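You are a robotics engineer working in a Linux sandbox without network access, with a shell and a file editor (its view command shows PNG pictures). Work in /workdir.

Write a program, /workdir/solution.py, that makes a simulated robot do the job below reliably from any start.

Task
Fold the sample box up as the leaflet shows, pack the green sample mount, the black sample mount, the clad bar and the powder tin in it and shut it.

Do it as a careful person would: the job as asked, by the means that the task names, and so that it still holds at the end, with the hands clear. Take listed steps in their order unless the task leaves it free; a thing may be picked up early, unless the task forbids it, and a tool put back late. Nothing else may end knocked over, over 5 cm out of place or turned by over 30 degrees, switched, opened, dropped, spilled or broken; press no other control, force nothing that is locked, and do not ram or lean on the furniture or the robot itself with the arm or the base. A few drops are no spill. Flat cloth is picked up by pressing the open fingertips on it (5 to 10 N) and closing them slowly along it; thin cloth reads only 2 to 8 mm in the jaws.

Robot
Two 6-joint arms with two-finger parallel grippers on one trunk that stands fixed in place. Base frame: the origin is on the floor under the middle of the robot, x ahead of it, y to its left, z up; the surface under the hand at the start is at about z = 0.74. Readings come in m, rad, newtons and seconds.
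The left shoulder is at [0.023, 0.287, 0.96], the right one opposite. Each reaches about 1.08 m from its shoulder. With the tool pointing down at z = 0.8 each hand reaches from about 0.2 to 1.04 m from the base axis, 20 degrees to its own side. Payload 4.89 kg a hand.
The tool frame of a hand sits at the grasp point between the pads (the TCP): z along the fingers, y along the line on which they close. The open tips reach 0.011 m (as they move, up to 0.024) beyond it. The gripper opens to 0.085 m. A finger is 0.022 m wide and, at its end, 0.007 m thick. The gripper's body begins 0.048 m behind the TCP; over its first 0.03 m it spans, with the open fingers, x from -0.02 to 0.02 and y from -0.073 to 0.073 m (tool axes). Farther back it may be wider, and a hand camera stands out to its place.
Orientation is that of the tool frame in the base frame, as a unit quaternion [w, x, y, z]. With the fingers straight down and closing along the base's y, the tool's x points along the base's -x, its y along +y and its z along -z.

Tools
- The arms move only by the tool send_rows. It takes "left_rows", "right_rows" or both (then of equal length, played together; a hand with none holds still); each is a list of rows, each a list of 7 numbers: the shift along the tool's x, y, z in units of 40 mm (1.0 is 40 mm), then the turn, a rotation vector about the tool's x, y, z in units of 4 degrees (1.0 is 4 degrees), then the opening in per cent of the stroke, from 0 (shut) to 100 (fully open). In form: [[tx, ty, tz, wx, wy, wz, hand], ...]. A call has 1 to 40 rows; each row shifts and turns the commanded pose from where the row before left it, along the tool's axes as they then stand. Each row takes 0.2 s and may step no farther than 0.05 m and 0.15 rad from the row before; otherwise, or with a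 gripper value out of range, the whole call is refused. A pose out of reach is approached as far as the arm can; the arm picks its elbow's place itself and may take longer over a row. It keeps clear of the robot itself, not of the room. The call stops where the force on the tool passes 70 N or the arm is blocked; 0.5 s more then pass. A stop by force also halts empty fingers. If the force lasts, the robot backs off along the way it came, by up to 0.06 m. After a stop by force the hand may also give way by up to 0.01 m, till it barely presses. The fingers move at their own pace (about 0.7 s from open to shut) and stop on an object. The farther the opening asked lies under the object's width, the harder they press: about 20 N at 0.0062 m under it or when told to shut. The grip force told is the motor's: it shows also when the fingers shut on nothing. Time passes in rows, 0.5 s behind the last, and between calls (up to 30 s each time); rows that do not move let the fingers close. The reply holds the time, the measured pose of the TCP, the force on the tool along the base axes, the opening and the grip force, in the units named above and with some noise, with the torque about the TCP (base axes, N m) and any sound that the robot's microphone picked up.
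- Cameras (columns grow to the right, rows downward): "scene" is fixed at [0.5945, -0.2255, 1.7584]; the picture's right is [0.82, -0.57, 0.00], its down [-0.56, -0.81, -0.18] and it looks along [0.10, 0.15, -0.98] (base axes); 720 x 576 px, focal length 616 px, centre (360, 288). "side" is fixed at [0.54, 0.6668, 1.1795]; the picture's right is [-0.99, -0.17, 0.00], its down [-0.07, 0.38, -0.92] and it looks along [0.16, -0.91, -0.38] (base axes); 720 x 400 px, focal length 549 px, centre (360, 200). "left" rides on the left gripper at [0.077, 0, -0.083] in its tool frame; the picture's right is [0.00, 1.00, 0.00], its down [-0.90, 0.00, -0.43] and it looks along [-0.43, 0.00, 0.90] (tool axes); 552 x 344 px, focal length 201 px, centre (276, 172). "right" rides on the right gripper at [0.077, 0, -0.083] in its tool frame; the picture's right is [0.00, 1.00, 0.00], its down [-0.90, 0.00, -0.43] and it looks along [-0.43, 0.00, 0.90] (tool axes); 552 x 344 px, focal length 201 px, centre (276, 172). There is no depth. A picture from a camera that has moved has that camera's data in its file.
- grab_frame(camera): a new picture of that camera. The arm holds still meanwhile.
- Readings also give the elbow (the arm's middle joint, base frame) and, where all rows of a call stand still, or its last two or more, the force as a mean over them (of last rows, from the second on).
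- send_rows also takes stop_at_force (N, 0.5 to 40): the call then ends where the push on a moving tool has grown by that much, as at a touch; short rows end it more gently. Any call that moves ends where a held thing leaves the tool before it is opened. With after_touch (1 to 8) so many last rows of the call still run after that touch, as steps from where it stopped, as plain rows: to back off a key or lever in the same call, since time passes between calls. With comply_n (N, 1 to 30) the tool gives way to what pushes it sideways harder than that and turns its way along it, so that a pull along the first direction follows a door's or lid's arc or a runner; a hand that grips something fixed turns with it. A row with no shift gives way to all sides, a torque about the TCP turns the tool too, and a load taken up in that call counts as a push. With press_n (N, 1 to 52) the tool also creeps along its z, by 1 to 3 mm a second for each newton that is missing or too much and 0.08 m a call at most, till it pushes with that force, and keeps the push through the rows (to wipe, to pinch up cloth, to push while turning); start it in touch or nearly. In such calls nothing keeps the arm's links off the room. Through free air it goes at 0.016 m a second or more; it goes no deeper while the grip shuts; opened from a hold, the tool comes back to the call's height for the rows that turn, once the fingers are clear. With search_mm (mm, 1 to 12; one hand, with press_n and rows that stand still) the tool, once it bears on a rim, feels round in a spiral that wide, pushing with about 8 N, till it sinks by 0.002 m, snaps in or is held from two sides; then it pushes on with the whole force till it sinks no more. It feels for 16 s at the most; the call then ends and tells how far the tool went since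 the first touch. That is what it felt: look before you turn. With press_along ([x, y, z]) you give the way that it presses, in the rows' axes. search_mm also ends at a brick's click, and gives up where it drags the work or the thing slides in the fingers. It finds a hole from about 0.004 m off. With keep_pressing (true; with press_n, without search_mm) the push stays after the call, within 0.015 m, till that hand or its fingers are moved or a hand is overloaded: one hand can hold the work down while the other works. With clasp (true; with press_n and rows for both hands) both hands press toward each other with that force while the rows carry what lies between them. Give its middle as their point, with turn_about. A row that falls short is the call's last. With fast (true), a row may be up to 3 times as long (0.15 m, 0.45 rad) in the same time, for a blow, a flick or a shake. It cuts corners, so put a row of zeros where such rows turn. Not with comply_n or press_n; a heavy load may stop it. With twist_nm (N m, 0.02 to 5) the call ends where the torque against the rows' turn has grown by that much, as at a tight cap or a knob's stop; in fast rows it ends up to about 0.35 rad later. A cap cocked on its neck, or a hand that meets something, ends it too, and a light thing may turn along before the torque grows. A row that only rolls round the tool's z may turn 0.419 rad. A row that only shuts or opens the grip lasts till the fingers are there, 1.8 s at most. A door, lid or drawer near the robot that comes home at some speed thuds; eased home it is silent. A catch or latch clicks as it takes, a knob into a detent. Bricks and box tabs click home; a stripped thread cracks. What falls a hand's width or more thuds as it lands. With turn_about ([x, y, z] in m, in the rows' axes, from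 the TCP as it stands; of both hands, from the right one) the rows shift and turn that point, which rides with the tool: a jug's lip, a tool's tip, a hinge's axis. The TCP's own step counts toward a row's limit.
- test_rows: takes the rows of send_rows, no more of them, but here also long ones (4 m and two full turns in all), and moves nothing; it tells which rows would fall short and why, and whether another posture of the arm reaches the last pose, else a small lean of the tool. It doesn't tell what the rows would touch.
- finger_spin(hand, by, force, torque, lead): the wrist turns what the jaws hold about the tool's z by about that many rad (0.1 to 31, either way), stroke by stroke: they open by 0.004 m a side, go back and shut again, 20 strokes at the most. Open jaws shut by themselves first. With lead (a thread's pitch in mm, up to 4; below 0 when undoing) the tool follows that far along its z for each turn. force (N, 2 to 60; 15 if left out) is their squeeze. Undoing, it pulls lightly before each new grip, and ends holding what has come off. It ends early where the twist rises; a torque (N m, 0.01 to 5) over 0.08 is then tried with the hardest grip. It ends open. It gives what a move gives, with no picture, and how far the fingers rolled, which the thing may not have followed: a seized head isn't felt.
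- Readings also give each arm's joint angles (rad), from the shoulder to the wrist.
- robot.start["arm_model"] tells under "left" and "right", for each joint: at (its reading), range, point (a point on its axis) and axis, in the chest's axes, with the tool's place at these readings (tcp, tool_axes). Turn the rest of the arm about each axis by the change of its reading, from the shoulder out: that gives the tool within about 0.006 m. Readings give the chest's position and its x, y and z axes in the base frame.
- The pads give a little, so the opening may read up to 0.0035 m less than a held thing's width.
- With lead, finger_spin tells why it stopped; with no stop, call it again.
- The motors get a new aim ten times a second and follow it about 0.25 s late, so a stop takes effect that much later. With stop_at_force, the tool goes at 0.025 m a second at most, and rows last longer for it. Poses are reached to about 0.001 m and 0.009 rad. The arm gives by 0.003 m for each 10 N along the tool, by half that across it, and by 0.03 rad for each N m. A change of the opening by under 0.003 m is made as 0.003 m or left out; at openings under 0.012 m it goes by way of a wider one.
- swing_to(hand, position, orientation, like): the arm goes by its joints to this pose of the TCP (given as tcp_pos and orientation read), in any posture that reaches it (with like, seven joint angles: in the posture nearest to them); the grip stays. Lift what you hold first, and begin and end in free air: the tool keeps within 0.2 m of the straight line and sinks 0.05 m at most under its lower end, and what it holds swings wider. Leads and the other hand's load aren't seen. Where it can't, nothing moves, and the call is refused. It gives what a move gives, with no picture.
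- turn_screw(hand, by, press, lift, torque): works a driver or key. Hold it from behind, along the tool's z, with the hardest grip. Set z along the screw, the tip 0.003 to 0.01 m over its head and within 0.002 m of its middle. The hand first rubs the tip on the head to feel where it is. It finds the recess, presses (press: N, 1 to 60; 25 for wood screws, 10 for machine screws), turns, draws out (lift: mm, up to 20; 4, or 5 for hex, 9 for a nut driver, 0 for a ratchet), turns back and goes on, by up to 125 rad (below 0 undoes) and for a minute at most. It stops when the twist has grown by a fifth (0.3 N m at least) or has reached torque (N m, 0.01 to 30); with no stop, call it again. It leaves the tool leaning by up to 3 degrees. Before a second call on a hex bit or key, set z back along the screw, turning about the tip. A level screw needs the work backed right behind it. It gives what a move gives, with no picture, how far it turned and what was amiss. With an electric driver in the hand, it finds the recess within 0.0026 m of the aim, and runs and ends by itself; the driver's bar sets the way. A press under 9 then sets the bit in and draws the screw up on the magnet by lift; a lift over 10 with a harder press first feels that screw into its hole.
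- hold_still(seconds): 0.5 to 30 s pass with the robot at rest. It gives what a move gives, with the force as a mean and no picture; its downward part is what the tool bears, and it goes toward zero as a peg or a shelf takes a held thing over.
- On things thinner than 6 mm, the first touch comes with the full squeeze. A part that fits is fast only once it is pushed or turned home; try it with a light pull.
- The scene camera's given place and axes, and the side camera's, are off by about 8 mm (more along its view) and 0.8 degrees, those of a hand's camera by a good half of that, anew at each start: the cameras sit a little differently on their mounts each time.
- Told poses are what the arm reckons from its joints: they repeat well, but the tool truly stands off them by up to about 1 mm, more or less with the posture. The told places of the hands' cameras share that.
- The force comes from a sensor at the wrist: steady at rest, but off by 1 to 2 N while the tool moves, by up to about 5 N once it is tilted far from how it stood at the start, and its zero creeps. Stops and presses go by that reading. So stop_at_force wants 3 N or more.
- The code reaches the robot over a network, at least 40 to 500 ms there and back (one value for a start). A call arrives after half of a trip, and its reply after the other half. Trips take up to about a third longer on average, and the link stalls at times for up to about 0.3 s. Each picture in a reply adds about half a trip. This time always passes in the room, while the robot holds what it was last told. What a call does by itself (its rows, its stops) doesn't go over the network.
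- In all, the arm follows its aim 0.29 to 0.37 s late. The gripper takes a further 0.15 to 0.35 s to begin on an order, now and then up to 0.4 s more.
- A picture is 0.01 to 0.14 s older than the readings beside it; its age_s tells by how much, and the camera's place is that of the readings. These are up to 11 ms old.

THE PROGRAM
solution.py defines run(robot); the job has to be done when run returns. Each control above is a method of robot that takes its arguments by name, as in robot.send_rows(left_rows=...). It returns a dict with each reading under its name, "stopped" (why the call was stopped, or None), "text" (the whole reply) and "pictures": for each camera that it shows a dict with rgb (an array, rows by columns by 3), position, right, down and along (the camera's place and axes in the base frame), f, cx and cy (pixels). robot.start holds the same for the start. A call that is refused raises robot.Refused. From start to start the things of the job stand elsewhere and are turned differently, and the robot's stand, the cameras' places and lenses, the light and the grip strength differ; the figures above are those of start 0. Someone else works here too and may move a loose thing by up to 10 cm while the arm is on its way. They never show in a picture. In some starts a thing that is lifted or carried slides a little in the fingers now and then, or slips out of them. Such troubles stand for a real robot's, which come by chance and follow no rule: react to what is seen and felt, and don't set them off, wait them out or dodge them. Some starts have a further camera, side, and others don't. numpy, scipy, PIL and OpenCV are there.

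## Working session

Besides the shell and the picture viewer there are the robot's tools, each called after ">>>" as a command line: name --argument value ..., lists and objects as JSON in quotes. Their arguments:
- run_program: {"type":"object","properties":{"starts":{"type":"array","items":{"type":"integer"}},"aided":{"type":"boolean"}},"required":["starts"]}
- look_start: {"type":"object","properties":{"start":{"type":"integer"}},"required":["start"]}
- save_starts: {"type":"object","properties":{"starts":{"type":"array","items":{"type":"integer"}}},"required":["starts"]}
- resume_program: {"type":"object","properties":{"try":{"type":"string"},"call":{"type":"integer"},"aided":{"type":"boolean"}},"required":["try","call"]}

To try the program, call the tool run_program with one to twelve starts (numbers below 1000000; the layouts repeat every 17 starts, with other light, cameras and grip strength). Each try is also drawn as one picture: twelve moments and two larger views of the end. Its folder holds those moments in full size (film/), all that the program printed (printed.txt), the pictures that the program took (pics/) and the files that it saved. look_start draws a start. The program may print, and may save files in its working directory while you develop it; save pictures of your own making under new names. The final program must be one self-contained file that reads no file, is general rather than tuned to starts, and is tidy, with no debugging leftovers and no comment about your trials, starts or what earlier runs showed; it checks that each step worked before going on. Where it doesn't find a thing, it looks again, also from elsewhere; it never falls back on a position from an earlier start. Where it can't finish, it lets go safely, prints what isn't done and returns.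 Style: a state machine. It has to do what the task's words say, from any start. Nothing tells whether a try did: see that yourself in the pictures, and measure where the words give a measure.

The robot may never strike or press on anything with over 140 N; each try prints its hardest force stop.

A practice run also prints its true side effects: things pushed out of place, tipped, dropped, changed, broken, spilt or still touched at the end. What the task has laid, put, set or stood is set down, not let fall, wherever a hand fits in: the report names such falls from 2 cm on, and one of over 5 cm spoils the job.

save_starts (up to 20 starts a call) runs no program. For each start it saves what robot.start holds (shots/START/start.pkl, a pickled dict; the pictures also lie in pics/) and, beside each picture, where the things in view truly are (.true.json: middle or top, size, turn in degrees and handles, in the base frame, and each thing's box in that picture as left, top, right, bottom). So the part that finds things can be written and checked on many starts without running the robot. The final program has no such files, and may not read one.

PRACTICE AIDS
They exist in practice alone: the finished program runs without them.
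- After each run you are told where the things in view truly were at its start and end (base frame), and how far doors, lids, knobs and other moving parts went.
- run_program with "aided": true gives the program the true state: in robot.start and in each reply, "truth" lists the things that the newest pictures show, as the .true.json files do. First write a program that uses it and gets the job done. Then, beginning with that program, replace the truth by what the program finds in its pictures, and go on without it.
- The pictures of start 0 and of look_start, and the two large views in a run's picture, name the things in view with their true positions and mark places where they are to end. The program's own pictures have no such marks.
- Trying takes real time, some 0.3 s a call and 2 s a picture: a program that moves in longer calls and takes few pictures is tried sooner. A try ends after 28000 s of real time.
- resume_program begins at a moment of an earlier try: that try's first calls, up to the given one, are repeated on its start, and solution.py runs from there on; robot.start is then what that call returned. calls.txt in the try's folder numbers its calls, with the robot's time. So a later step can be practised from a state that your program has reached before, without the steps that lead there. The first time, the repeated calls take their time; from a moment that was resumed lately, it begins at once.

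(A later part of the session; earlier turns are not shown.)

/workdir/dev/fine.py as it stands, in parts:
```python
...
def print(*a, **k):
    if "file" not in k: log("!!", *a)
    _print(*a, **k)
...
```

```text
truly, at the start (base frame, m): sample box middle [0.736, -0.145, 0.742], turned -63.0 degrees; green sample mount middle [0.562, 0.043, 0.75], turned -142.0 degrees; sample box inside top [0.737, -0.144, 0.743], turned -63.0 degrees; black sample mount middle [0.679, 0.062, 0.75], turned 71.0 degrees; clad bar middle [0.722, -0.374, 0.749], turned -3.0 degrees; powder tin middle [0.616, -0.359, 0.752], turned 1.0 degrees; outer cone middle [0.73, 0.315, 0.876], turned -90.0 degrees; union nut middle [0.73, 0.315, 0.839], turned -90.0 degrees; sample box left front ear middle [0.599, -0.09, 0.742], turned to -0.0 degrees (shut 90.0, open 0.0); sample box left side middle [0.686, -0.045, 0.742], turned to -0.0 degrees (shut 90.0, open 0.0); sample box left back ear middle [0.771, -0.003, 0.742], turned to 0.0 degrees (shut 90.0, open 0.0); scrap tray middle [0.81, 0.16, 0.752], turned -90.0 degrees; sample box right front ear middle [0.699, -0.288, 0.742], turned to -0.0 degrees (shut 90.0, open 0.0); sample box inner wall middle [0.609, -0.208, 0.742], turned to 0.0 degrees (shut 90.0, open 0.0); sample box wall top middle [0.63, -0.198, 0.742], turned to 0.0 degrees (shut 90.0, open 0.0); sample box front wall middle [0.65, -0.188, 0.742], turned to -0.0 degrees (shut 90.0, open 0.0)
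truly, at the end (base frame, m): sample box middle [0.597, -0.143, 0.741], turned -83.0 degrees; green sample mount middle [0.568, -0.112, 0.753], turned -136.0 degrees; sample box inside top [0.599, -0.143, 0.743], turned -83.0 degrees; black sample mount middle [0.621, -0.107, 0.753], turned 78.0 degrees; clad bar middle [0.632, -0.172, 0.752], turned -84.0 degrees; powder tin middle [0.577, -0.178, 0.755], turned 7.0 degrees; sample box right front ear middle [0.532, -0.219, 0.761], turned to 89.5 degrees (shut 90.0, open 0.0); sample box wall top middle [0.524, -0.151, 0.78], turned to 89.5 degrees (shut 90.0, open 0.0); sample box front wall middle [0.521, -0.152, 0.761], turned to 89.2 degrees (shut 90.0, open 0.0); sample box inner wall middle [0.528, -0.151, 0.761], turned to 89.4 degrees (shut 90.0, open 0.0); sample box lid flap middle [0.534, -0.15, 0.759], turned to 100.2 degrees (shut 90.0, open 0.0); sample box right side middle [0.608, -0.234, 0.761], turned to 89.3 degrees (shut 90.0, open 0.0); sample box right lid wing middle [0.61, -0.23, 0.763], turned to 87.1 degrees (shut 90.0, open 0.0); sample box left front ear middle [0.517, -0.084, 0.761], turned to 89.5 degrees (shut 90.0, open 0.0); sample box lid middle [0.602, -0.143, 0.777], turned to 91.9 degrees (shut 90.0, open 0.0); outer cone middle [0.73, 0.315, 0.876], turned -90.0 degrees
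truly, parts that move: sample box left front ear turns from 90 (shut) to 0 (open) degrees: -0 at the start, -38.7 to 150.6 on the way, 89.5 at the end; sample box left side turns from 90 (shut) to 0 (open) degrees: -0 at the start, -0 to 149 on the way, 89.2 at the end; sample box left back ear turns from 90 (shut) to 0 (open) degrees: 0 at the start, -38.7 to 153.3 on the way, 90 at the end; sample box right front ear turns from 90 (shut) to 0 (open) degrees: -0 at the start, -39.8 to 151.9 on the way, 89.5 at the end; sample box inner wall turns from 90 (shut) to 0 (open) degrees: 0 at the start, -0.5 to 109.3 on the way, 89.4 at the end; sample box wall top turns from 90 (shut) to 0 (open) degrees: 0 at the start, -0.6 to 98.3 on the way, 89.5 at the end; sample box front wall turns from 90 (shut) to 0 (open) degrees: -0 at the start, -0 to 90.7 on the way, 89.2 at the end; sample box right side turns from 90 (shut) to 0 (open) degrees: -0 at the start, -0.1 to 149.3 on the way, 89.3 at the end
The box is folded, packed and shut.

start 272: the program ran to its end; ended at 1072 s after 458 calls; force stops 0; side effects: none; picture: runs/091_start272/film.png
truly, at the start (base frame, m): sample box middle [0.695, -0.121, 0.741], turned -82.0 degrees; green sample mount middle [0.625, 0.067, 0.75], turned -18.0 degrees; sample box inside top [0.696, -0.121, 0.743], turned -82.0 degrees; black sample mount middle [0.674, 0.137, 0.75], turned 79.0 degrees; clad bar middle [0.644, -0.393, 0.749], turned -89.0 degrees; powder tin middle [0.897, -0.357, 0.752], turned -131.0 degrees; outer cone middle [0.73, 0.315, 0.876], turned -90.0 degrees; union nut middle [0.73, 0.315, 0.839], turned -90.0 degrees; sample box right front ear middle [0.613, -0.244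, 0.741], turned to 0.0 degrees (shut 90.0, open 0.0); sample box left front ear middle [0.584, -0.024, 0.741], turned to 0.0 degrees (shut 90.0, open 0.0); sample box left side middle [0.68, -0.011, 0.741], turned to 0.0 degrees (shut 90.0, open 0.0); sample box right side middle [0.709, -0.231, 0.741], turned to 0.0 degrees (shut 90.0, open 0.0); sample box inner wall middle [0.554, -0.14, 0.741], turned to 0.0 degrees (shut 90.0, open 0.0); sample box wall top middle [0.577, -0.137, 0.741], turned to 0.0 degrees (shut 90.0, open 0.0); scrap tray middle [0.81, 0.16, 0.752], turned -90.0 degrees; sample box front wall middle [0.599, -0.134, 0.741], turned to -0.0 degrees (shut 90.0, open 0.0)
truly, at the end (base frame, m): sample box middle [0.59, -0.143, 0.741], turned -85.0 degrees; green sample mount middle [0.561, -0.111, 0.753], turned -13.0 degrees; sample box inside top [0.592, -0.143, 0.743], turned -85.0 degrees; black sample mount middle [0.616, -0.107, 0.753], turned 83.0 degrees; clad bar middle [0.625, -0.173, 0.752], turned -85.0 degrees; powder tin middle [0.57, -0.177, 0.755], turned -127.0 degrees; sample box right front ear middle [0.523, -0.216, 0.761], turned to 89.5 degrees (shut 90.0, open 0.0); sample box wall top middle [0.517, -0.149, 0.781], turned to 87.7 degrees (shut 90.0, open 0.0); sample box front wall middle [0.514, -0.149, 0.761], turned to 89.2 degrees (shut 90.0, open 0.0); sample box inner wall middle [0.521, -0.148, 0.762], turned to 91.3 degrees (shut 90.0, open 0.0); sample box lid flap middle [0.527, -0.148, 0.759], turned to 100.2 degrees (shut 90.0, open 0.0); sample box right side middle [0.598, -0.234, 0.761], turned to 89.3 degrees (shut 90.0, open 0.0); sample box right lid wing middle [0.6, -0.23, 0.762], turned to 87.1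 degrees (shut 90.0, open 0.0); sample box left front ear middle [0.512, -0.081, 0.761], turned to 89.5 degrees (shut 90.0, open 0.0); sample box lid middle [0.595, -0.142, 0.777], turned to 92.0 degrees (shut 90.0, open 0.0); outer cone middle [0.73, 0.315, 0.876], turned -90.0 degrees
truly, parts that move: sample box right front ear turns from 90 (shut) to 0 (open) degrees: 0 at the start, -41.8 to 148.5 on the way, 89.5 at the end; sample box left front ear turns from 90 (shut) to 0 (open) degrees: 0 at the start, -35.2 to 153.6 on the way, 89.5 at the end; sample box left side turns from 90 (shut) to 0 (open) degrees: 0 at the start, -0.1 to 148.1 on the way, 89.3 at the end; sample box right side turns from 90 (shut) to 0 (open) degrees: 0 at the start, -0.1 to 149.7 on the way, 89.3 at the end; sample box inner wall turns from 90 (shut) to 0 (open) degrees: 0 at the start, -0.5 to 109.5 on the way, 91.3 at the end; sample box wall top turns from 90 (shut) to 0 (open) degrees: 0 at the start, -0.4 to 98.3 on the way, 87.7 at the end; sample box front wall turns from 90 (shut) to 0 (open) degrees: -0 at the start, -0 to 90.7 on the way, 89.2 at the end; sample box back wall turns from 90 (shut) to 0 (open) degrees: -0 at the start, -0.3 to 90.6 on the way, 90.6 at the end
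The box is folded, packed and shut.

start 273: the program ran to its end; ended at 1086 s after 457 calls; force stops 0; side effects: none; picture: runs/091_start273/film.png
truly, at the start (base frame, m): sample box middle [0.729, -0.149, 0.741], turned -88.0 degrees; green sample mount middle [0.554, 0.079, 0.75], turned -97.0 degrees; sample box inside top [0.731, -0.149, 0.743], turned -88.0 degrees; black sample mount middle [0.697, 0.046, 0.75], turned -138.0 degrees; clad bar middle [0.612, -0.364, 0.749], turned -38.0 degrees; powder tin middle [0.926, -0.352, 0.752], turned -149.0 degrees; sample box right front ear middle [0.636, -0.263, 0.741], turned to 0.0 degrees (shut 90.0, open 0.0); sample box left front ear middle [0.628, -0.042, 0.741], turned to 0.0 degrees (shut 90.0, open 0.0); outer cone middle [0.73, 0.315, 0.876], turned -90.0 degrees; union nut middle [0.73, 0.315, 0.839], turned -90.0 degrees; sample box right side middle [0.733, -0.26, 0.741], turned to 0.0 degrees (shut 90.0, open 0.0); sample box left side middle [0.725, -0.038, 0.741], turned to 0.0 degrees (shut 90.0, open 0.0); sample box inner wall middle [0.588, -0.154, 0.741], turned to 0.0 degrees (shut 90.0, open 0.0); sample box wall top middle [0.61, -0.153, 0.741], turned to 0.0 degrees (shut 90.0, open 0.0); sample box front wall middle [0.633, -0.153, 0.741], turned to -0.0 degrees (shut 90.0, open 0.0); scrap tray middle [0.81, 0.16, 0.752], turned -90.0 degrees
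truly, at the end (base frame, m): sample box middle [0.593, -0.141, 0.741], turned -85.0 degrees; green sample mount middle [0.564, -0.109, 0.753], turned -92.0 degrees; sample box inside top [0.595, -0.141, 0.743], turned -85.0 degrees; black sample mount middle [0.619, -0.105, 0.753], turned -134.0 degrees; clad bar middle [0.627, -0.171, 0.752], turned -85.0 degrees; powder tin middle [0.571, -0.175, 0.755], turned -144.0 degrees; sample box right front ear middle [0.525, -0.214, 0.761], turned to 89.5 degrees (shut 90.0, open 0.0); sample box wall top middle [0.52, -0.147, 0.78], turned to 91.6 degrees (shut 90.0, open 0.0); sample box front wall middle [0.516, -0.147, 0.761], turned to 89.2 degrees (shut 90.0, open 0.0); sample box inner wall middle [0.524, -0.147, 0.761], turned to 87.3 degrees (shut 90.0, open 0.0); sample box lid flap middle [0.529, -0.146, 0.76], turned to 97.1 degrees (shut 90.0, open 0.0); sample box right side middle [0.6, -0.233, 0.761], turned to 89.5 degrees (shut 90.0, open 0.0); sample box right lid wing middle [0.603, -0.228, 0.763], turned to 87.1 degrees (shut 90.0, open 0.0); sample box left front ear middle [0.514, -0.08, 0.761], turned to 89.5 degrees (shut 90.0, open 0.0); sample box lid middle [0.598, -0.141, 0.778], turned to 91.3 degrees (shut 90.0, open 0.0); outer cone middle [0.73, 0.315, 0.876], turned -90.0 degrees
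truly, parts that move: sample box right front ear turns from 90 (shut) to 0 (open) degrees: 0 at the start, -46.3 to 151.3 on the way, 89.5 at the end; sample box left front ear turns from 90 (shut) to 0 (open) degrees: 0 at the start, -35.9 to 154.9 on the way, 89.5 at the end; sample box right side turns from 90 (shut) to 0 (open) degrees: 0 at the start, -0.1 to 150.9 on the way, 89.5 at the end; sample box left side turns from 90 (shut) to 0 (open) degrees: 0 at the start, -0.1 to 148.3 on the way, 89.2 at the end; sample box inner wall turns from 90 (shut) to 0 (open) degrees: 0 at the start, -0.1 to 108.8 on the way, 87.3 at the end; sample box wall top turns from 90 (shut) to 0 (open) degrees: 0 at the start, -0.5 to 98.6 on the way, 91.6 at the end; sample box front wall turns from 90 (shut) to 0 (open) degrees: -0 at the start, -0 to 90.7 on the way, 89.2 at the end; sample box right back ear turns from 90 (shut) to 0 (open) degrees: 0 at the start, -46.2 to 153.8 on the way, 90 at the end
The box is folded, packed and shut.

start 274: the program ran to its end; ended at 1138 s after 507 calls; force stops 0; side effects: none; picture: runs/091_start274/film.png
truly, at the start (base frame, m): sample box middle [0.758, -0.213, 0.741], turned -112.0 degrees; green sample mount middle [0.767, 0.147, 0.75], turned 21.0 degrees; sample box inside top [0.759, -0.214, 0.743], turned -112.0 degrees; black sample mount middle [0.692, -0.015, 0.75], turned -55.0 degrees; clad bar middle [0.675, -0.387, 0.749], turned -23.0 degrees; powder tin middle [0.852, -0.468, 0.752], turned -11.0 degrees; sample box right front ear middle [0.625, -0.279, 0.741], turned to 0.0 degrees (shut 90.0, open 0.0); outer cone middle [0.78, 0.265, 0.876], turned -90.0 degrees; union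 nut middle [0.78, 0.265, 0.839], turned -90.0 degrees; sample box right side middle [0.715, -0.316, 0.741], turned to 0.0 degrees (shut 90.0, open 0.0); sample box left front ear middle [0.71, -0.074, 0.741], turned to 0.0 degrees (shut 90.0, open 0.0); sample box inner wall middle [0.627, -0.159, 0.741], turned to 0.0 degrees (shut 90.0, open 0.0); sample box wall top middle [0.648, -0.168, 0.741], turned to 0.0 degrees (shut 90.0, open 0.0); sample box front wall middle [0.669, -0.177, 0.741], turned to -0.0 degrees (shut 90.0, open 0.0); sample box right back ear middle [0.804, -0.352, 0.741], turned to 0.0 degrees (shut 90.0, open 0.0); scrap tray middle [0.86, 0.11, 0.752], turned -90.0 degrees
truly, at the end (base frame, m): sample box middle [0.638, -0.148, 0.741], turned -86.0 degrees; green sample mount middle [0.611, -0.116, 0.753], turned -5.0 degrees; sample box inside top [0.64, -0.147, 0.743], turned -86.0 degrees; black sample mount middle [0.665, -0.111, 0.753], turned -51.0 degrees; clad bar middle [0.672, -0.178, 0.752], turned -85.0 degrees; powder tin middle [0.617, -0.182, 0.755], turned -7.0 degrees; sample box right front ear middle [0.57, -0.22, 0.761], turned to 89.5 degrees (shut 90.0, open 0.0); sample box wall top middle [0.565, -0.153, 0.78], turned to 90.1 degrees (shut 90.0, open 0.0); sample box front wall middle [0.561, -0.153, 0.761], turned to 89.2 degrees (shut 90.0, open 0.0); sample box inner wall middle [0.568, -0.153, 0.761], turned to 88.8 degrees (shut 90.0, open 0.0); sample box lid flap middle [0.574, -0.152, 0.758], turned to 98.5 degrees (shut 90.0, open 0.0); sample box right side middle [0.645, -0.239, 0.761], turned to 89.3 degrees (shut 90.0, open 0.0); sample box right lid wing middle [0.647, -0.235, 0.762], turned to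 87.1 degrees (shut 90.0, open 0.0); sample box left front ear middle [0.56, -0.086, 0.761], turned to 89.5 degrees (shut 90.0, open 0.0)
truly, parts that move: sample box right front ear turns from 90 (shut) to 0 (open) degrees: 0 at the start, -41.6 to 154.8 on the way, 89.5 at the end; sample box right side turns from 90 (shut) to 0 (open) degrees: 0 at the start, -0.1 to 149.6 on the way, 89.3 at the end; sample box left front ear turns from 90 (shut) to 0 (open) degrees: 0 at the start, -39.5 to 150.7 on the way, 89.5 at the end; sample box inner wall turns from 90 (shut) to 0 (open) degrees: 0 at the start, -0.6 to 109.6 on the way, 88.8 at the end; sample box wall top turns from 90 (shut) to 0 (open) degrees: 0 at the start, -0.5 to 98.4 on the way, 90.1 at the end; sample box front wall turns from 90 (shut) to 0 (open) degrees: -0 at the start, -0 to 90.7 on the way, 89.2 at the end; sample box right back ear turns from 90 (shut) to 0 (open) degrees: 0 at the start, -41.5 to 152.8 on the way, 90 at the end; sample box back wall turns from 90 (shut) to 0 (open) degrees: -0 at the start, -0.3 to 90.6 on the way, 90.6 at the end
The box is folded, packed and shut.

start 275: the program ran to its end; ended at 1085 s after 507 calls; force stops 0; side effects: none; picture: runs/091_start275/film.png
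truly, at the start (base frame, m): sample box middle [0.736, -0.228, 0.741], turned -83.0 degrees; green sample mount middle [0.597, 0.034, 0.75], turned 178.0 degrees; sample box inside top [0.738, -0.228, 0.743], turned -83.0 degrees; black sample mount middle [0.647, -0.044, 0.75], turned -179.0 degrees; clad bar middle [0.672, -0.482, 0.749], turned -129.0 degrees; powder tin middle [0.882, -0.448, 0.752], turned 118.0 degrees; outer cone middle [0.78, 0.215, 0.876], turned -90.0 degrees; sample box left front ear middle [0.626, -0.129, 0.741], turned to 0.0 degrees (shut 90.0, open 0.0); sample box left side middle [0.723, -0.118, 0.741], turned to 0.0 degrees (shut 90.0, open 0.0); union nut middle [0.78, 0.215, 0.839], turned -90.0 degrees; sample box left back ear middle [0.818, -0.107, 0.741], turned to 0.0 degrees (shut 90.0, open 0.0); scrap tray middle [0.86, 0.06, 0.752], turned -90.0 degrees; sample box right front ear middle [0.652, -0.35, 0.741], turned to 0.0 degrees (shut 90.0, open 0.0); sample box front wall middle [0.641, -0.239, 0.741], turned to -0.0 degrees (shut 90.0, open 0.0); sample box wall top middle [0.618, -0.242, 0.741], turned to 0.0 degrees (shut 90.0, open 0.0); sample box inner wall middle [0.596, -0.245, 0.741], turned to 0.0 degrees (shut 90.0, open 0.0)
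truly, at the end (base frame, m): sample box middle [0.639, -0.186, 0.741], turned -85.0 degrees; green sample mount middle [0.609, -0.154, 0.753], turned -178.0 degrees; sample box inside top [0.64, -0.186, 0.743], turned -85.0 degrees; black sample mount middle [0.665, -0.149, 0.753], turned -174.0 degrees; clad bar middle [0.672, -0.217, 0.752], turned -85.0 degrees; powder tin middle [0.618, -0.22, 0.755], turned 123.0 degrees; sample box right front ear middle [0.571, -0.259, 0.761], turned to 89.5 degrees (shut 90.0, open 0.0); sample box wall top middle [0.565, -0.192, 0.78], turned to 91.5 degrees (shut 90.0, open 0.0); sample box front wall middle [0.562, -0.192, 0.761], turned to 89.2 degrees (shut 90.0, open 0.0); sample box inner wall middle [0.569, -0.192, 0.761], turned to 87.5 degrees (shut 90.0, open 0.0); sample box lid flap middle [0.575, -0.191, 0.758], turned to 98.8 degrees (shut 90.0, open 0.0); sample box left front ear middle [0.56, -0.125, 0.761], turned to 89.5 degrees (shut 90.0, open 0.0); sample box right side middle [0.646, -0.278, 0.761], turned to 89.5 degrees (shut 90.0, open 0.0); sample box right lid wing middle [0.648, -0.274, 0.762], turned to 87.1 degrees (shut 90.0, open 0.0); sample box lid middle [0.643, -0.186, 0.777], turned to 92.4 degrees (shut 90.0, open 0.0)
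truly, parts that move: sample box left front ear turns from 90 (shut) to 0 (open) degrees: 0 at the start, -36.1 to 151.8 on the way, 89.5 at the end; sample box left side turns from 90 (shut) to 0 (open) degrees: 0 at the start, -0.1 to 148.3 on the way, 89.3 at the end; sample box left back ear turns from 90 (shut) to 0 (open) degrees: 0 at the start, -36 to 151.6 on the way, 89.8 at the end; sample box right front ear turns from 90 (shut) to 0 (open) degrees: 0 at the start, -45.9 to 151.5 on the way, 89.5 at the end; sample box front wall turns from 90 (shut) to 0 (open) degrees: -0 at the start, -0 to 90.7 on the way, 89.2 at the end; sample box wall top turns from 90 (shut) to 0 (open) degrees: 0 at the start, -0.5 to 98.4 on the way, 91.5 at the end; sample box inner wall turns from 90 (shut) to 0 (open) degrees: 0 at the start, -0.3 to 108.4 on the way, 87.5 at the end; sample box right side turns from 90 (shut) to 0 (open) degrees: 0 at the start, 0 to 150.8 on the way, 89.5 at the end
pack clad bar: the clad bar is not between the fingers
The box is folded, packed and shut.

start 276: the program ran to its end; ended at 1379 s after 577 calls; force stops 0; side effects: none; picture: runs/091_start276/film.png
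truly, at the start (base frame, m): sample box middle [0.664, -0.212, 0.742], turned 88.0 degrees; green sample mount middle [0.588, 0.11, 0.75], turned 97.0 degrees; sample box inside top [0.662, -0.212, 0.743], turned 88.0 degrees; black sample mount middle [0.634, -0.017, 0.75], turned -150.0 degrees; clad bar middle [0.612, -0.418, 0.749], turned -68.0 degrees; powder tin middle [0.741, -0.423, 0.752], turned -152.0 degrees; outer cone middle [0.63, 0.265, 0.876], turned -90.0 degrees; union nut middle [0.63, 0.265, 0.839], turned -90.0 degrees; sample box right back ear middle [0.572, -0.099, 0.742], turned to 0.0 degrees (shut 90.0, open 0.0); sample box left back ear middle [0.565, -0.32, 0.742], turned to 0.0 degrees (shut 90.0, open 0.0); scrap tray middle [0.71, 0.11, 0.752], turned -90.0 degrees; sample box left lid wing middle [0.471, -0.308, 0.741], turned to 0.0 degrees (shut 90.0, open 0.0); sample box right lid wing middle [0.477, -0.105, 0.741], turned to 0.0 degrees (shut 90.0, open 0.0); sample box right side middle [0.667, -0.101, 0.742], turned to -0.0 degrees (shut 90.0, open 0.0); sample box left side middle [0.661, -0.323, 0.742], turned to -0.0 degrees (shut 90.0, open 0.0); sample box back wall middle [0.568, -0.209, 0.742], turned to -0.1 degrees (shut 90.0, open 0.0)
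truly, at the end (base frame, m): sample box middle [0.519, -0.137, 0.741], turned -88.0 degrees; green sample mount middle [0.493, -0.107, 0.753], turned 99.0 degrees; sample box inside top [0.521, -0.137, 0.743], turned -88.0 degrees; black sample mount middle [0.547, -0.103, 0.753], turned -145.0 degrees; clad bar middle [0.553, -0.169, 0.752], turned -88.0 degrees; powder tin middle [0.498, -0.172, 0.755], turned -149.0 degrees; sample box right front ear middle [0.448, -0.207, 0.761], turned to 89.5 degrees (shut 90.0, open 0.0); sample box wall top middle [0.446, -0.14, 0.78], turned to 91.3 degrees (shut 90.0, open 0.0); sample box right side middle [0.522, -0.229, 0.761], turned to 89.4 degrees (shut 90.0, open 0.0); sample box right lid wing middle [0.525, -0.225, 0.762], turned to 87.1 degrees (shut 90.0, open 0.0); sample box front wall middle [0.443, -0.14, 0.761], turned to 89.2 degrees (shut 90.0, open 0.0); sample box inner wall middle [0.45, -0.14, 0.761], turned to 87.6 degrees (shut 90.0, open 0.0); outer cone middle [0.63, 0.265, 0.876], turned -90.0 degrees; sample box lid flap middle [0.456, -0.139, 0.758], turned to 98.4 degrees (shut 90.0, open 0.0); union nut middle [0.63, 0.265, 0.839], turned -90.0 degrees; burnt lens middle [0.6, 0.405, 0.748], turned -90.0 degrees
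truly, parts that move: sample box right back ear turns from 90 (shut) to 0 (open) degrees: 0 at the start, -41.1 to 153.8 on the way, 90.1 at the end; sample box left back ear turns from 90 (shut) to 0 (open) degrees: 0 at the start, -38.6 to 152.8 on the way, 90 at the end; sample box left lid wing turns from 90 (shut) to 0 (open) degrees: 0 at the start, 0 to 123.6 on the way, 87.1 at the end; sample box right lid wing turns from 90 (shut) to 0 (open) degrees: 0 at the start, 0 to 123.3 on the way, 87.1 at the end; sample box right side turns from 90 (shut) to 0 (open) degrees: -0 at the start, -0.2 to 149.5 on the way, 89.4 at the end; sample box left side turns from 90 (shut) to 0 (open) degrees: -0 at the start, -0.1 to 148.9 on the way, 89.3 at the end; sample box back wall turns from 90 (shut) to 0 (open) degrees: -0.1 at the start, -0.3 to 87.3 on the way, 87.3 at the end; sample box lid flap turns from 90 (shut) to 0 (open) degrees: -0 at the start, -0 to 165.1 on the way, 98.4 at the end
park clad bar: the clad bar is not between the fingers
The box is folded, packed and shut.
```

```bash
cd /workdir && python3 dev/montage66.py 091 2>&1 | tail -3; for d in runs/091_start*; do echo "== $d"; cat $d/printed.txt; done; ls runs/091_start266
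```

```text
== runs/091_start265
pack green sample mount: the green sample mount is not between the fingers
The box is folded, packed and shut.
== runs/091_start266
park powder tin: the item came down on something
The box is folded, packed and shut.
== runs/091_start267
The box is folded, packed and shut.
== runs/091_start268
The box is folded, packed and shut.
== runs/091_start269
The box is folded, packed and shut.
== runs/091_start270
The box is folded, packed and shut.
== runs/091_start271
The box is folded, packed and shut.
== runs/091_start272
The box is folded, packed and shut.
== runs/091_start273
The box is folded, packed and shut.
== runs/091_start274
The box is folded, packed and shut.
== runs/091_start275
pack clad bar: the clad bar is not between the fingers
The box is folded, packed and shut.
== runs/091_start276
park clad bar: the clad bar is not between the fingers
The box is folded, packed and shut.
calls.txt
film
film.png
pics
printed.txt
solution.py
```

View /workdir/dev/o.png

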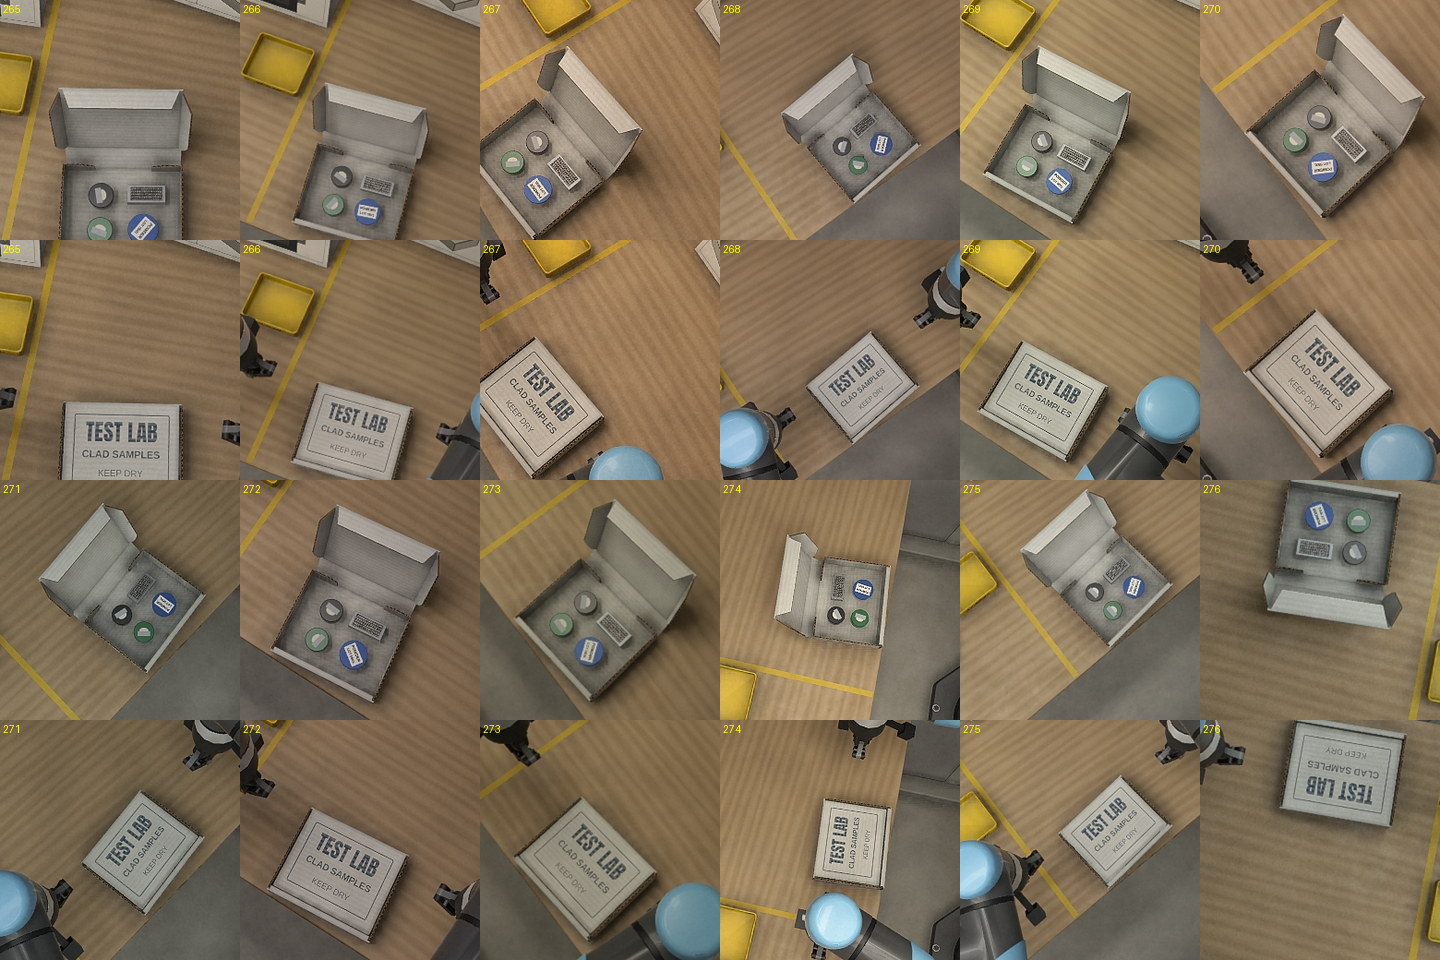

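```bash
cd /workdir && grep -n "came down on something" -B42 -A28 solution.py | sed -n 1,140p; sed -n 1,70p runs/091_start266/calls.txt | cut -c1-220
```

```text
886-    def move_both(self, ways, holding=False, **options):
887-        """Plays the ways. Tells whether a touch, or the loss of what the hand is holding, cut them short.
888-
889-        Card that merely slides off the fingers also stops a call; the ways then go on from there.
890-        """
891-        rows = self.row_poses(ways)
892-        for first in range(0, len(rows), 40):
893-            steps = {hand + "_rows": [self.row(hand, row[hand]) for row in rows[first:first + 40]] for hand in ways}
894-            self.reply = self.listen(self.robot.send_rows(**steps, **options))
895-            stop = self.reply["stopped"]
896-            meant = {hand: self.aim[hand].point for hand in ways}
897-            if stop or "press_n" in options:
898-                for hand in ways:
899-                    self.take_aim(hand)
900-            if stop and "left the tool" in stop:
901-                played = sum(map(int, re.findall(r"stopped in row (\d+)", self.reply["text"])[:1]))
902-                rest = rows[np.clip(first + played - 1, first, len(rows) - 1):]
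903-                return holding or self.move_both({hand: [row[hand] for row in rest] for hand in ways}, **options)
904-            if stop and "changed" in stop and "stop_at_force" in options:
905-                return True
906-            if stop:
907-                raise Trouble(stop)
908-            for hand in ways:
909-                if "press_n" not in options and np.linalg.norm(self.measured(hand).point - meant[hand]) > 35:
910-                    self.take_aim(hand)
911-                    raise Trouble(f"the {hand} hand fell short")
912-        return False
913-
914-    def move(self, hand, *poses, **options):
915-        return self.move_both({hand: poses}, **options)
916-
917-    def shift(self, hand, by, step=40.0, **options):
918-        pose = self.aim[hand]
919-        return self.move(hand, pose._replace(point=pose.point + by, step=step), **options)
920-
921-    def feel(self, hand, by, force=4.0):
922-        """Moves gently until something is touched; tells whether it was."""
923-        return self.shift(hand, by, 3.0, stop_at_force=force)
924-
925-    def lower(self, **goals):
926-        """Brings the hands down gently through what should be free air."""
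927-        if self.move_both({hand: slow(5, goal) for hand, goal in goals.items()}, stop_at_force=7):
928:            raise Trouble("the fingers came down on something")
929-
930-    def grip(self, hand, opening, rows=4):
931-        self.move(hand, *[self.aim[hand]._replace(opening=opening)] * rows)
932-
933-    def press(self, hand, force, shift=(0, 0, 0)):
934-        """Presses straight down, and keeps pressing until the hand is moved."""
935-        pose = self.aim[hand]
936-        self.move(hand, *[pose._replace(point=pose.point + shift)] * 6, press_n=force, keep_pressing=True,
937-                  press_along=[float(v) for v in pose.axes.T @ -Z])
938-
939-    def travel_way(self, hand, goal, height):
940-        """Up, across with the fingertips at least this high, and down to the goal."""
941-        start, end = (self.arms[hand].within_reach(raised(pose, max(0, height + 6 - gripper_balls(pose)[4:, 2].min())))
942-                      for pose in (self.aim[hand]._replace(step=40.0), goal._replace(step=40.0)))
943-        middle = Pose((start.point + end.point) / 2, down(180), end.opening)
944-        if Rotation.from_matrix(start.axes.T @ end.axes).magnitude() > 2.0:
945-            return [start, middle, end, goal]
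946-        return [start, end, end, goal]
947-
948-    def travel(self, height, **goals):
949-        self.move_both({hand: self.travel_way(hand, goal, height) for hand, goal in goals.items()})
950-        for hand in goals:
951-            if np.linalg.norm(self.measured(hand).point - self.aim[hand].point) > 2.5:
952-                self.take_aim(hand, loaded=False)
953-                self.move(hand, goals[hand])
954-
955-
956-# ---------------------------------------------------------------- planning
--
1827-        shape, planned = self.items[name]
1828-        self.hands.travel(175, **{hand: pose})
1829-        self.hands.take_aim(hand, loaded=False)
1830-        found = ItemFinder(self.view(hand), self.box, self.folds).near(self.items[name])
1831-        if found:
1832-            turned = (not shape.is_round) * ((found.place.yaw - planned.yaw + 90) % 180 - 90)
1833-            return found.place._replace(yaw=planned.yaw + turned)
1834-        if self.unconfirmed and np.linalg.norm(self.unconfirmed.origin - planned.origin) < 5:
1835-            self.doubt(name)
1836-            return planned
1837-        self.unconfirmed = planned
1838-        self.faint.discard(name)
1839-        return None
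1840-
1841-    def carry(self, name, grasp, way):
1842-        """Takes the item, carries it low by way of these places, and sets it down by touch."""
1843-        hands, hand = self.hands, grasp.hand
1844-        place = self.approach(name, hand, grasp_pose(grasp, self.items[name].place, 75, 18))
1845-        if place is None:
1846-            return
1847-        shape, _ = self.items.pop(name)
1848-        hands.move(hand, grasp_pose(grasp, place, 35, 18)._replace(step=20))
1849-        hands.lower(**{hand: grasp_pose(grasp, place, self.ground(place), 18)})
1850-        hands.grip(hand, grasp.width - 10, 5)
1851-        if not -5 < hands.opening(hand) - grasp.width < 3:
1852-            raise Trouble(f"the {name} is not between the fingers")
1853-        self.carrying = (hand, grasp_pose(grasp, place, self.ground(place), -10), grasp.width)
1854-        poses = [grasp_pose(grasp, spot, CARRY_HEIGHT, -10)._replace(step=20) for spot in [place] + way]
1855-        if hands.move(hand, *poses, holding=True) or hands.opening(hand) < grasp.width - 6:
1856-            self.carrying = None
1857-            self.fallen.add(name)
1858-            raise Trouble(f"the {name} slipped out of the fingers")
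1859-        self.set_down(grasp_pose(grasp, way[-1], self.ground(way[-1]), -10))
1860-        self.items[name] = Item(shape, way[-1])
1861-        if self.in_box(name):
1862-            self.done.add(name)
1863-        hands.shift(hand, 60 * Z, 20)
1864-
1865-    def set_down(self, pose):
1866-        """Lowers the held item until it stands, and opens the fingers."""
1867-        hand, _, width = self.carrying
1868-        if self.hands.move(hand, raised(pose, 14)._replace(step=5), stop_at_force=5):
1869:            raise Trouble("the item came down on something")
1870-        self.hands.feel(hand, -18 * Z, 3.5)
1871-        self.hands.grip(hand, width + 9)
1872-        self.carrying = None
1873-
1874-    # ------------------------------------------------------------ shutting
1875-
1876-    def on_lid_corner(self, back, lid, along, tilt, y, over=0.0, lean=30.0, opening=44.0, step=8.0):
1877-        """The right hand with one finger on the lid and the other, if open, beside the right wing."""
1878-        axes = turn(Y, tilt) @ down(180, lean, -90)
1879-        edge = (11 * np.clip((180 - back - lid - tilt) / 5, -1, 1), opening / 2, 0)
1880-        x, z = on_lid(back, lid, along + edge[0], -CARD / 2)
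1881-        return self.at(vec(x, y, z) + over * axes[:, 2], axes, opening, edge, step)
1882-
1883-    def at_left_wing(self, lid, y, step):
1884-        x, z = on_lid(90, lid, 112, 22)
1885-        return self.at((x, y, z), turn(Y, 0.7 * (90 - lid)) @ down(90, 25), 0, BACK_EDGE, step)
1886-
1887-    def at_front_wall(self, x, z, step=40.0, y=45.0):
1888-        return self.at((x, y, z), down(180, 20), 0, BACK_EDGE, step)
1889-
1890-    def hold_front_wall(self, right):
1891-        """Pins the box by its front wall with the left hand, and brings the right to this pose."""
1892-        self.hands.travel(self.headroom(), left=self.at_front_wall(-71, 52, y=58), right=right)
1893-        self.hands.press("left", 14)
1894-        if not 34 < self.hands.tip("left")[2] < 45:
1 4.0 s send_rows
2 4.1 s grab_frame
3 8.4 s send_rows
4 8.6 s grab_frame
5 12.7 s send_rows
6 12.8 s grab_frame
7 15.9 s send_rows
8 20.9 s send_rows
9 21.1 s grab_frame
10 25.2 s send_rows
11 25.4 s grab_frame
12 30.7 s send_rows
13 31.7 s grab_frame
14 37.5 s send_rows
15 37.7 s grab_frame
16 43.3 s send_rows
17 43.5 s grab_frame
18 45.0 s send_rows
19 47.2 s send_rows
20 49.6 s send_rows
21 51.8 s send_rows
22 54.0 s send_rows
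23 55.1 s send_rows
24 56.9 s send_rows
25 59.1 s send_rows
26 61.1 s send_rows
27 63.1 s send_rows
28 64.1 s send_rows
29 66.1 s send_rows
30 68.7 s send_rows
31 73.1 s send_rows
32 73.3 s grab_frame
33 78.8 s send_rows
34 79.0 s grab_frame
35 79.2 s grab_frame
36 79.5 s grab_frame
37 84.8 s send_rows
38 85.0 s grab_frame
39 90.7 s send_rows
40 91.1 s grab_frame
41 92.6 s send_rows
42 94.8 s send_rows
43 97.2 s send_rows
44 99.0 s send_rows
45 101.2 s send_rows
46 103.3 s send_rows
47 105.1 s send_rows
48 106.5 s send_rows
49 110.7 s send_rows
50 111.7 s send_rows
51 111.9 s grab_frame
52 117.9 s send_rows
53 118.0 s grab_frame
54 119.6 s send_rows
55 121.8 s send_rows
56 124.0 s send_rows
57 126.3 s send_rows
58 128.5 s send_rows
59 130.6 s send_rows
60 132.6 s send_rows
61 133.9 s send_rows
62 137.1 s send_rows
63 141.3 s send_rows
64 141.5 s grab_frame
65 141.8 s grab_frame
66 142.1 s grab_frame
67 143.5 s send_rows
68 145.5 s send_rows
69 147.3 s send_rows
70 149.0 s send_rows
```

View /workdir/runs/091_start266/film.png

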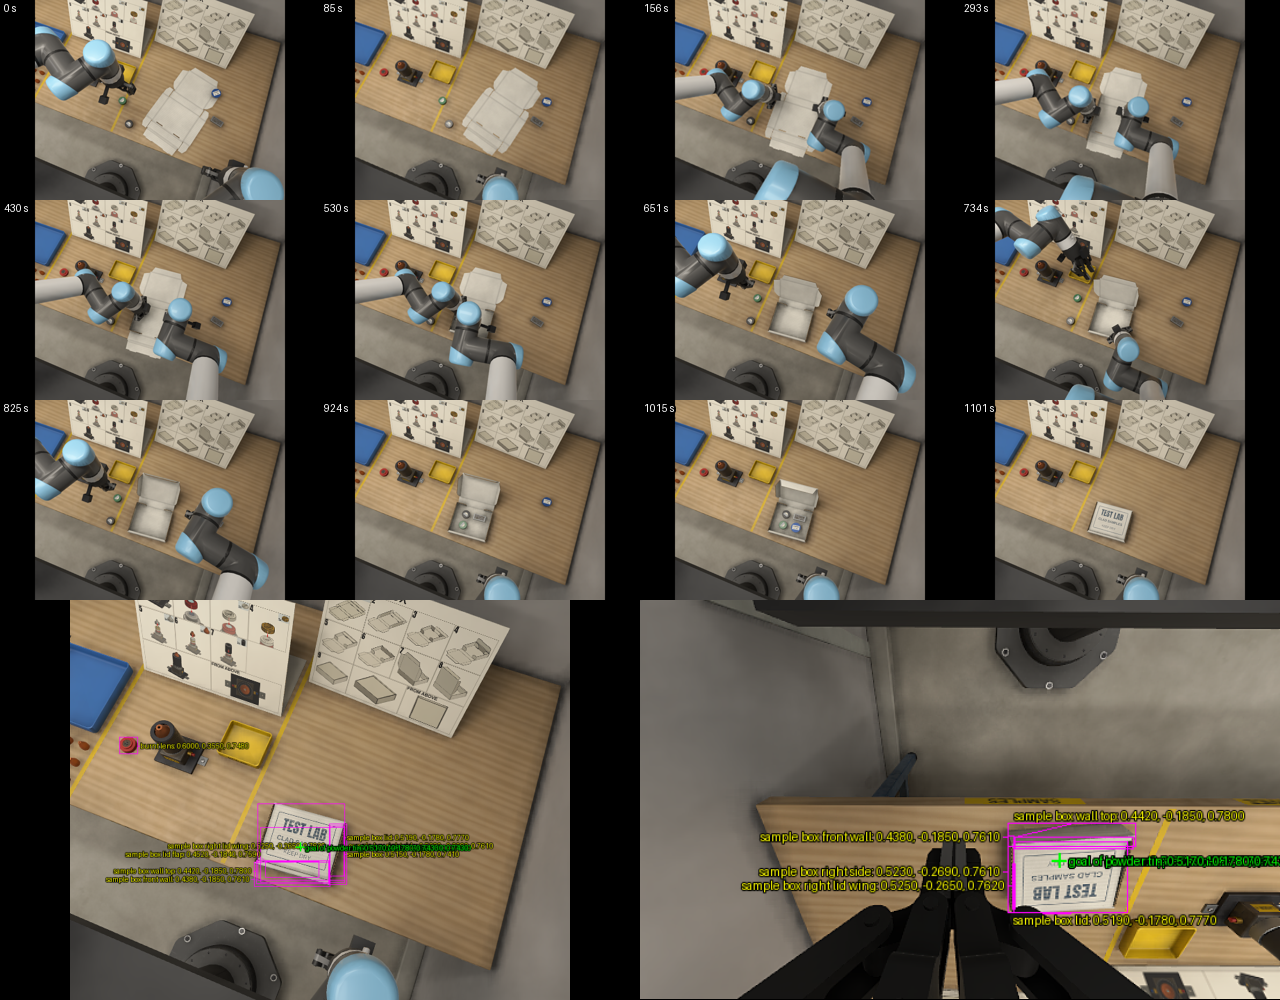

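```bash
cd /workdir && cat > solution.py <<'EOF'
def run(robot):
    s = robot.start
    print(s["stopped"])
    print(s["text"][:1200])
EOF
ls runs/091_start266/pics | head -30; sed -n '/def recover/,/^    def /p' dev/final_v11.py | head -60; grep -n "carrying" dev/final_v11.py
```

```text
000_left.json
000_left.png
000_right.json
000_right.png
000_scene.json
000_scene.png
000_side.json
000_side.png
002_scene.json
002_scene.png
004_right.json
004_right.png
007_right.json
007_right.png
011_left.json
011_left.png
013_left.json
013_left.png
016_scene.json
016_scene.png
019_scene.json
019_scene.png
022_right.json
022_right.png
041_scene.json
041_scene.png
044_left.json
044_left.png
045_right.json
045_right.png
    def recover(self):
        """Takes the hands away and finds out afresh how the box and the items lie."""
        self.free_hands()
        self.hands.travel(200, **REST)
        if self.table is None:
            return
        scene = self.view("scene")
        place, self.folds, *_ = self.box_in(scene)
        self.box_moved(place)
        self.let_go()
        if self.visits[RECOVER] > 1:
            free = AJAR if "lock" in self.done else ["left side", "right side", *ears("left"), *ears("right"), *ROLLED]
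            self.guesses.append({name: self.folds[name] for name in free})
        self.look(*HANDS)
        self.map_table(scene)

    def withdraw(self):
1156:        self.holding = self.carrying = self.unconfirmed = None
1853:        self.carrying = (hand, grasp_pose(grasp, place, self.ground(place), -10), grasp.width)
1856:            self.carrying = None
1867:        hand, _, width = self.carrying
1872:        self.carrying = None
1997:        if self.carrying:
1998:            hand, origin, _ = self.carrying
```

>>> resume_program --try "091_start266" --call 22

```text
start 266: the program ran to its end; ended at 54 s after 0 calls; force stops 0; side effects: lab tin is still touched; picture: runs/092_start266/film.png
truly, at the start (base frame, m): sample box middle [0.579, -0.287, 0.742], turned -104.0 degrees; green sample mount middle [0.566, -0.004, 0.75], turned 153.0 degrees; sample box inside top [0.58, -0.288, 0.743], turned -104.0 degrees; black sample mount middle [0.468, -0.082, 0.75], turned -112.0 degrees; clad bar middle [0.634, -0.481, 0.749], turned -104.0 degrees; powder tin middle [0.769, -0.435, 0.755], turned -49.0 degrees; sample box left front ear middle [0.512, -0.156, 0.742], turned to -0.0 degrees (shut 90.0, open 0.0); sample box left side middle [0.606, -0.18, 0.742], turned to -0.0 degrees (shut 90.0, open 0.0); outer cone middle [0.63, 0.215, 0.876], turned -90.0 degrees; scrap tray middle [0.71, 0.06, 0.752], turned -90.0 degrees; union nut middle [0.63, 0.215, 0.839], turned -90.0 degrees; sample box left back ear middle [0.699, -0.204, 0.742], turned to 0.0 degrees (shut 90.0, open 0.0); sample box front wall middle [0.485, -0.263, 0.742], turned to 0.0 degrees (shut 90.0, open 0.0); sample box right front ear middle [0.457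, -0.37, 0.741], turned to 0.0 degrees (shut 90.0, open 0.0); sample box wall top middle [0.463, -0.258, 0.742], turned to 0.0 degrees (shut 90.0, open 0.0); sample box inner wall middle [0.441, -0.252, 0.742], turned to 0.0 degrees (shut 90.0, open 0.0)
truly, at the end (base frame, m): sample box middle [0.579, -0.287, 0.742], turned -104.0 degrees; green sample mount middle [0.566, -0.004, 0.75], turned 153.0 degrees; sample box inside top [0.58, -0.288, 0.743], turned -104.0 degrees; black sample mount middle [0.468, -0.082, 0.75], turned -112.0 degrees; clad bar middle [0.634, -0.481, 0.749], turned -104.0 degrees; powder tin middle [0.751, -0.486, 0.752], turned -77.0 degrees; sample box right lid wing middle [0.737, -0.433, 0.741], turned to -0.0 degrees (shut 90.0, open 0.0); sample box right back ear middle [0.643, -0.418, 0.742], turned to 0.0 degrees (shut 90.0, open 0.0); sample box lid middle [0.76, -0.334, 0.742], turned to -0.0 degrees (shut 90.0, open 0.0); sample box lid flap middle [0.844, -0.355, 0.742], turned to 0.0 degrees (shut 90.0, open 0.0); sample box back wall middle [0.672, -0.311, 0.742], turned to -0.0 degrees (shut 90.0, open 0.0); sample box right side middle [0.551, -0.395, 0.742], turned to 0.0 degrees (shut 90.0, open 0.0); sample box left lid wing middle [0.788, -0.236, 0.742], turned to 0.0 degrees (shut 90.0, open 0.0); sample box left back ear middle [0.699, -0.204, 0.742], turned to -0.0 degrees (shut 90.0, open 0.0); sample box right front ear middle [0.457, -0.37, 0.742], turned to 0.0 degrees (shut 90.0, open 0.0); sample box left side middle [0.606, -0.18, 0.742], turned to -0.0 degrees (shut 90.0, open 0.0)
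truly, parts that move: sample box left front ear turns from 90 (shut) to 0 (open) degrees: -0 at the start, -0 to -0 on the way, -0 at the end; sample box left side turns from 90 (shut) to 0 (open) degrees: -0 at the start, -0 to -0 on the way, -0 at the end; sample box left back ear turns from 90 (shut) to 0 (open) degrees: 0 at the start, 0 to 0 on the way, -0 at the end; sample box front wall turns from 90 (shut) to 0 (open) degrees: 0 at the start, 0 to 0 on the way, 0 at the end; sample box right front ear turns from 90 (shut) to 0 (open) degrees: 0 at the start, 0 to 0 on the way, 0 at the end; sample box wall top turns from 90 (shut) to 0 (open) degrees: 0 at the start, 0 to 0 on the way, 0 at the end; sample box inner wall turns from 90 (shut) to 0 (open) degrees: 0 at the start, 0 to 0 on the way, 0 at the end; sample box right side turns from 90 (shut) to 0 (open) degrees: 0 at the start, 0 to 0 on the way, 0 at the end
stopped in row 7 (right hand): the held thing left the tool; the commanded pose is now the measured one
clock: 54.0
left_tcp_pos: [0.3308, 0.3998, 0.9996]
left_orientation: [-0.001, 0.002, 1.0, 0.0]
left_contact_force: [-0.2, 0.1, -0.1]
left_wrist_torque: [-0.01, -0.03, 0.01]
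left_opening: 0.0
left_gripper_force: 31.1
left_joint angles: [-0.44, -0.63, 0.0, 2.358, 1.728, 1.571, -0.445]
left_elbow: [-0.1631, 0.307, 1.3039]
right_tcp_pos: [0.7465, -0.4936, 0.7866]
right_orientation: [-0.003, -0.003, 1.0, 0.003]
right_contact_force: [-0.2, 0.1, 1.9]
right_wrist_torque: [-0.01, 0.05, 0.03]
right_opening: 0.0369
right_gripper_force: 0.0
right_joint angles: [-0.304, 0.716, 0.0, 1.553, 2.26, 1.567, -0.309]
right_elbow: [0.3281, -0.4971, 1.2809]
right joints allow a turn about the tool's z of: [3.316, -2.618]
chest position: [-0.0, -0.0, 0.9599]
chest axes: [[1.0, 0.0, 0.0], [0.0, 1.0, -0.0001], [0.0, 0.0001, 1.0]]
stopped in row 7 (right hand): the held thing left the tool; the commanded pose is now the measured one
```

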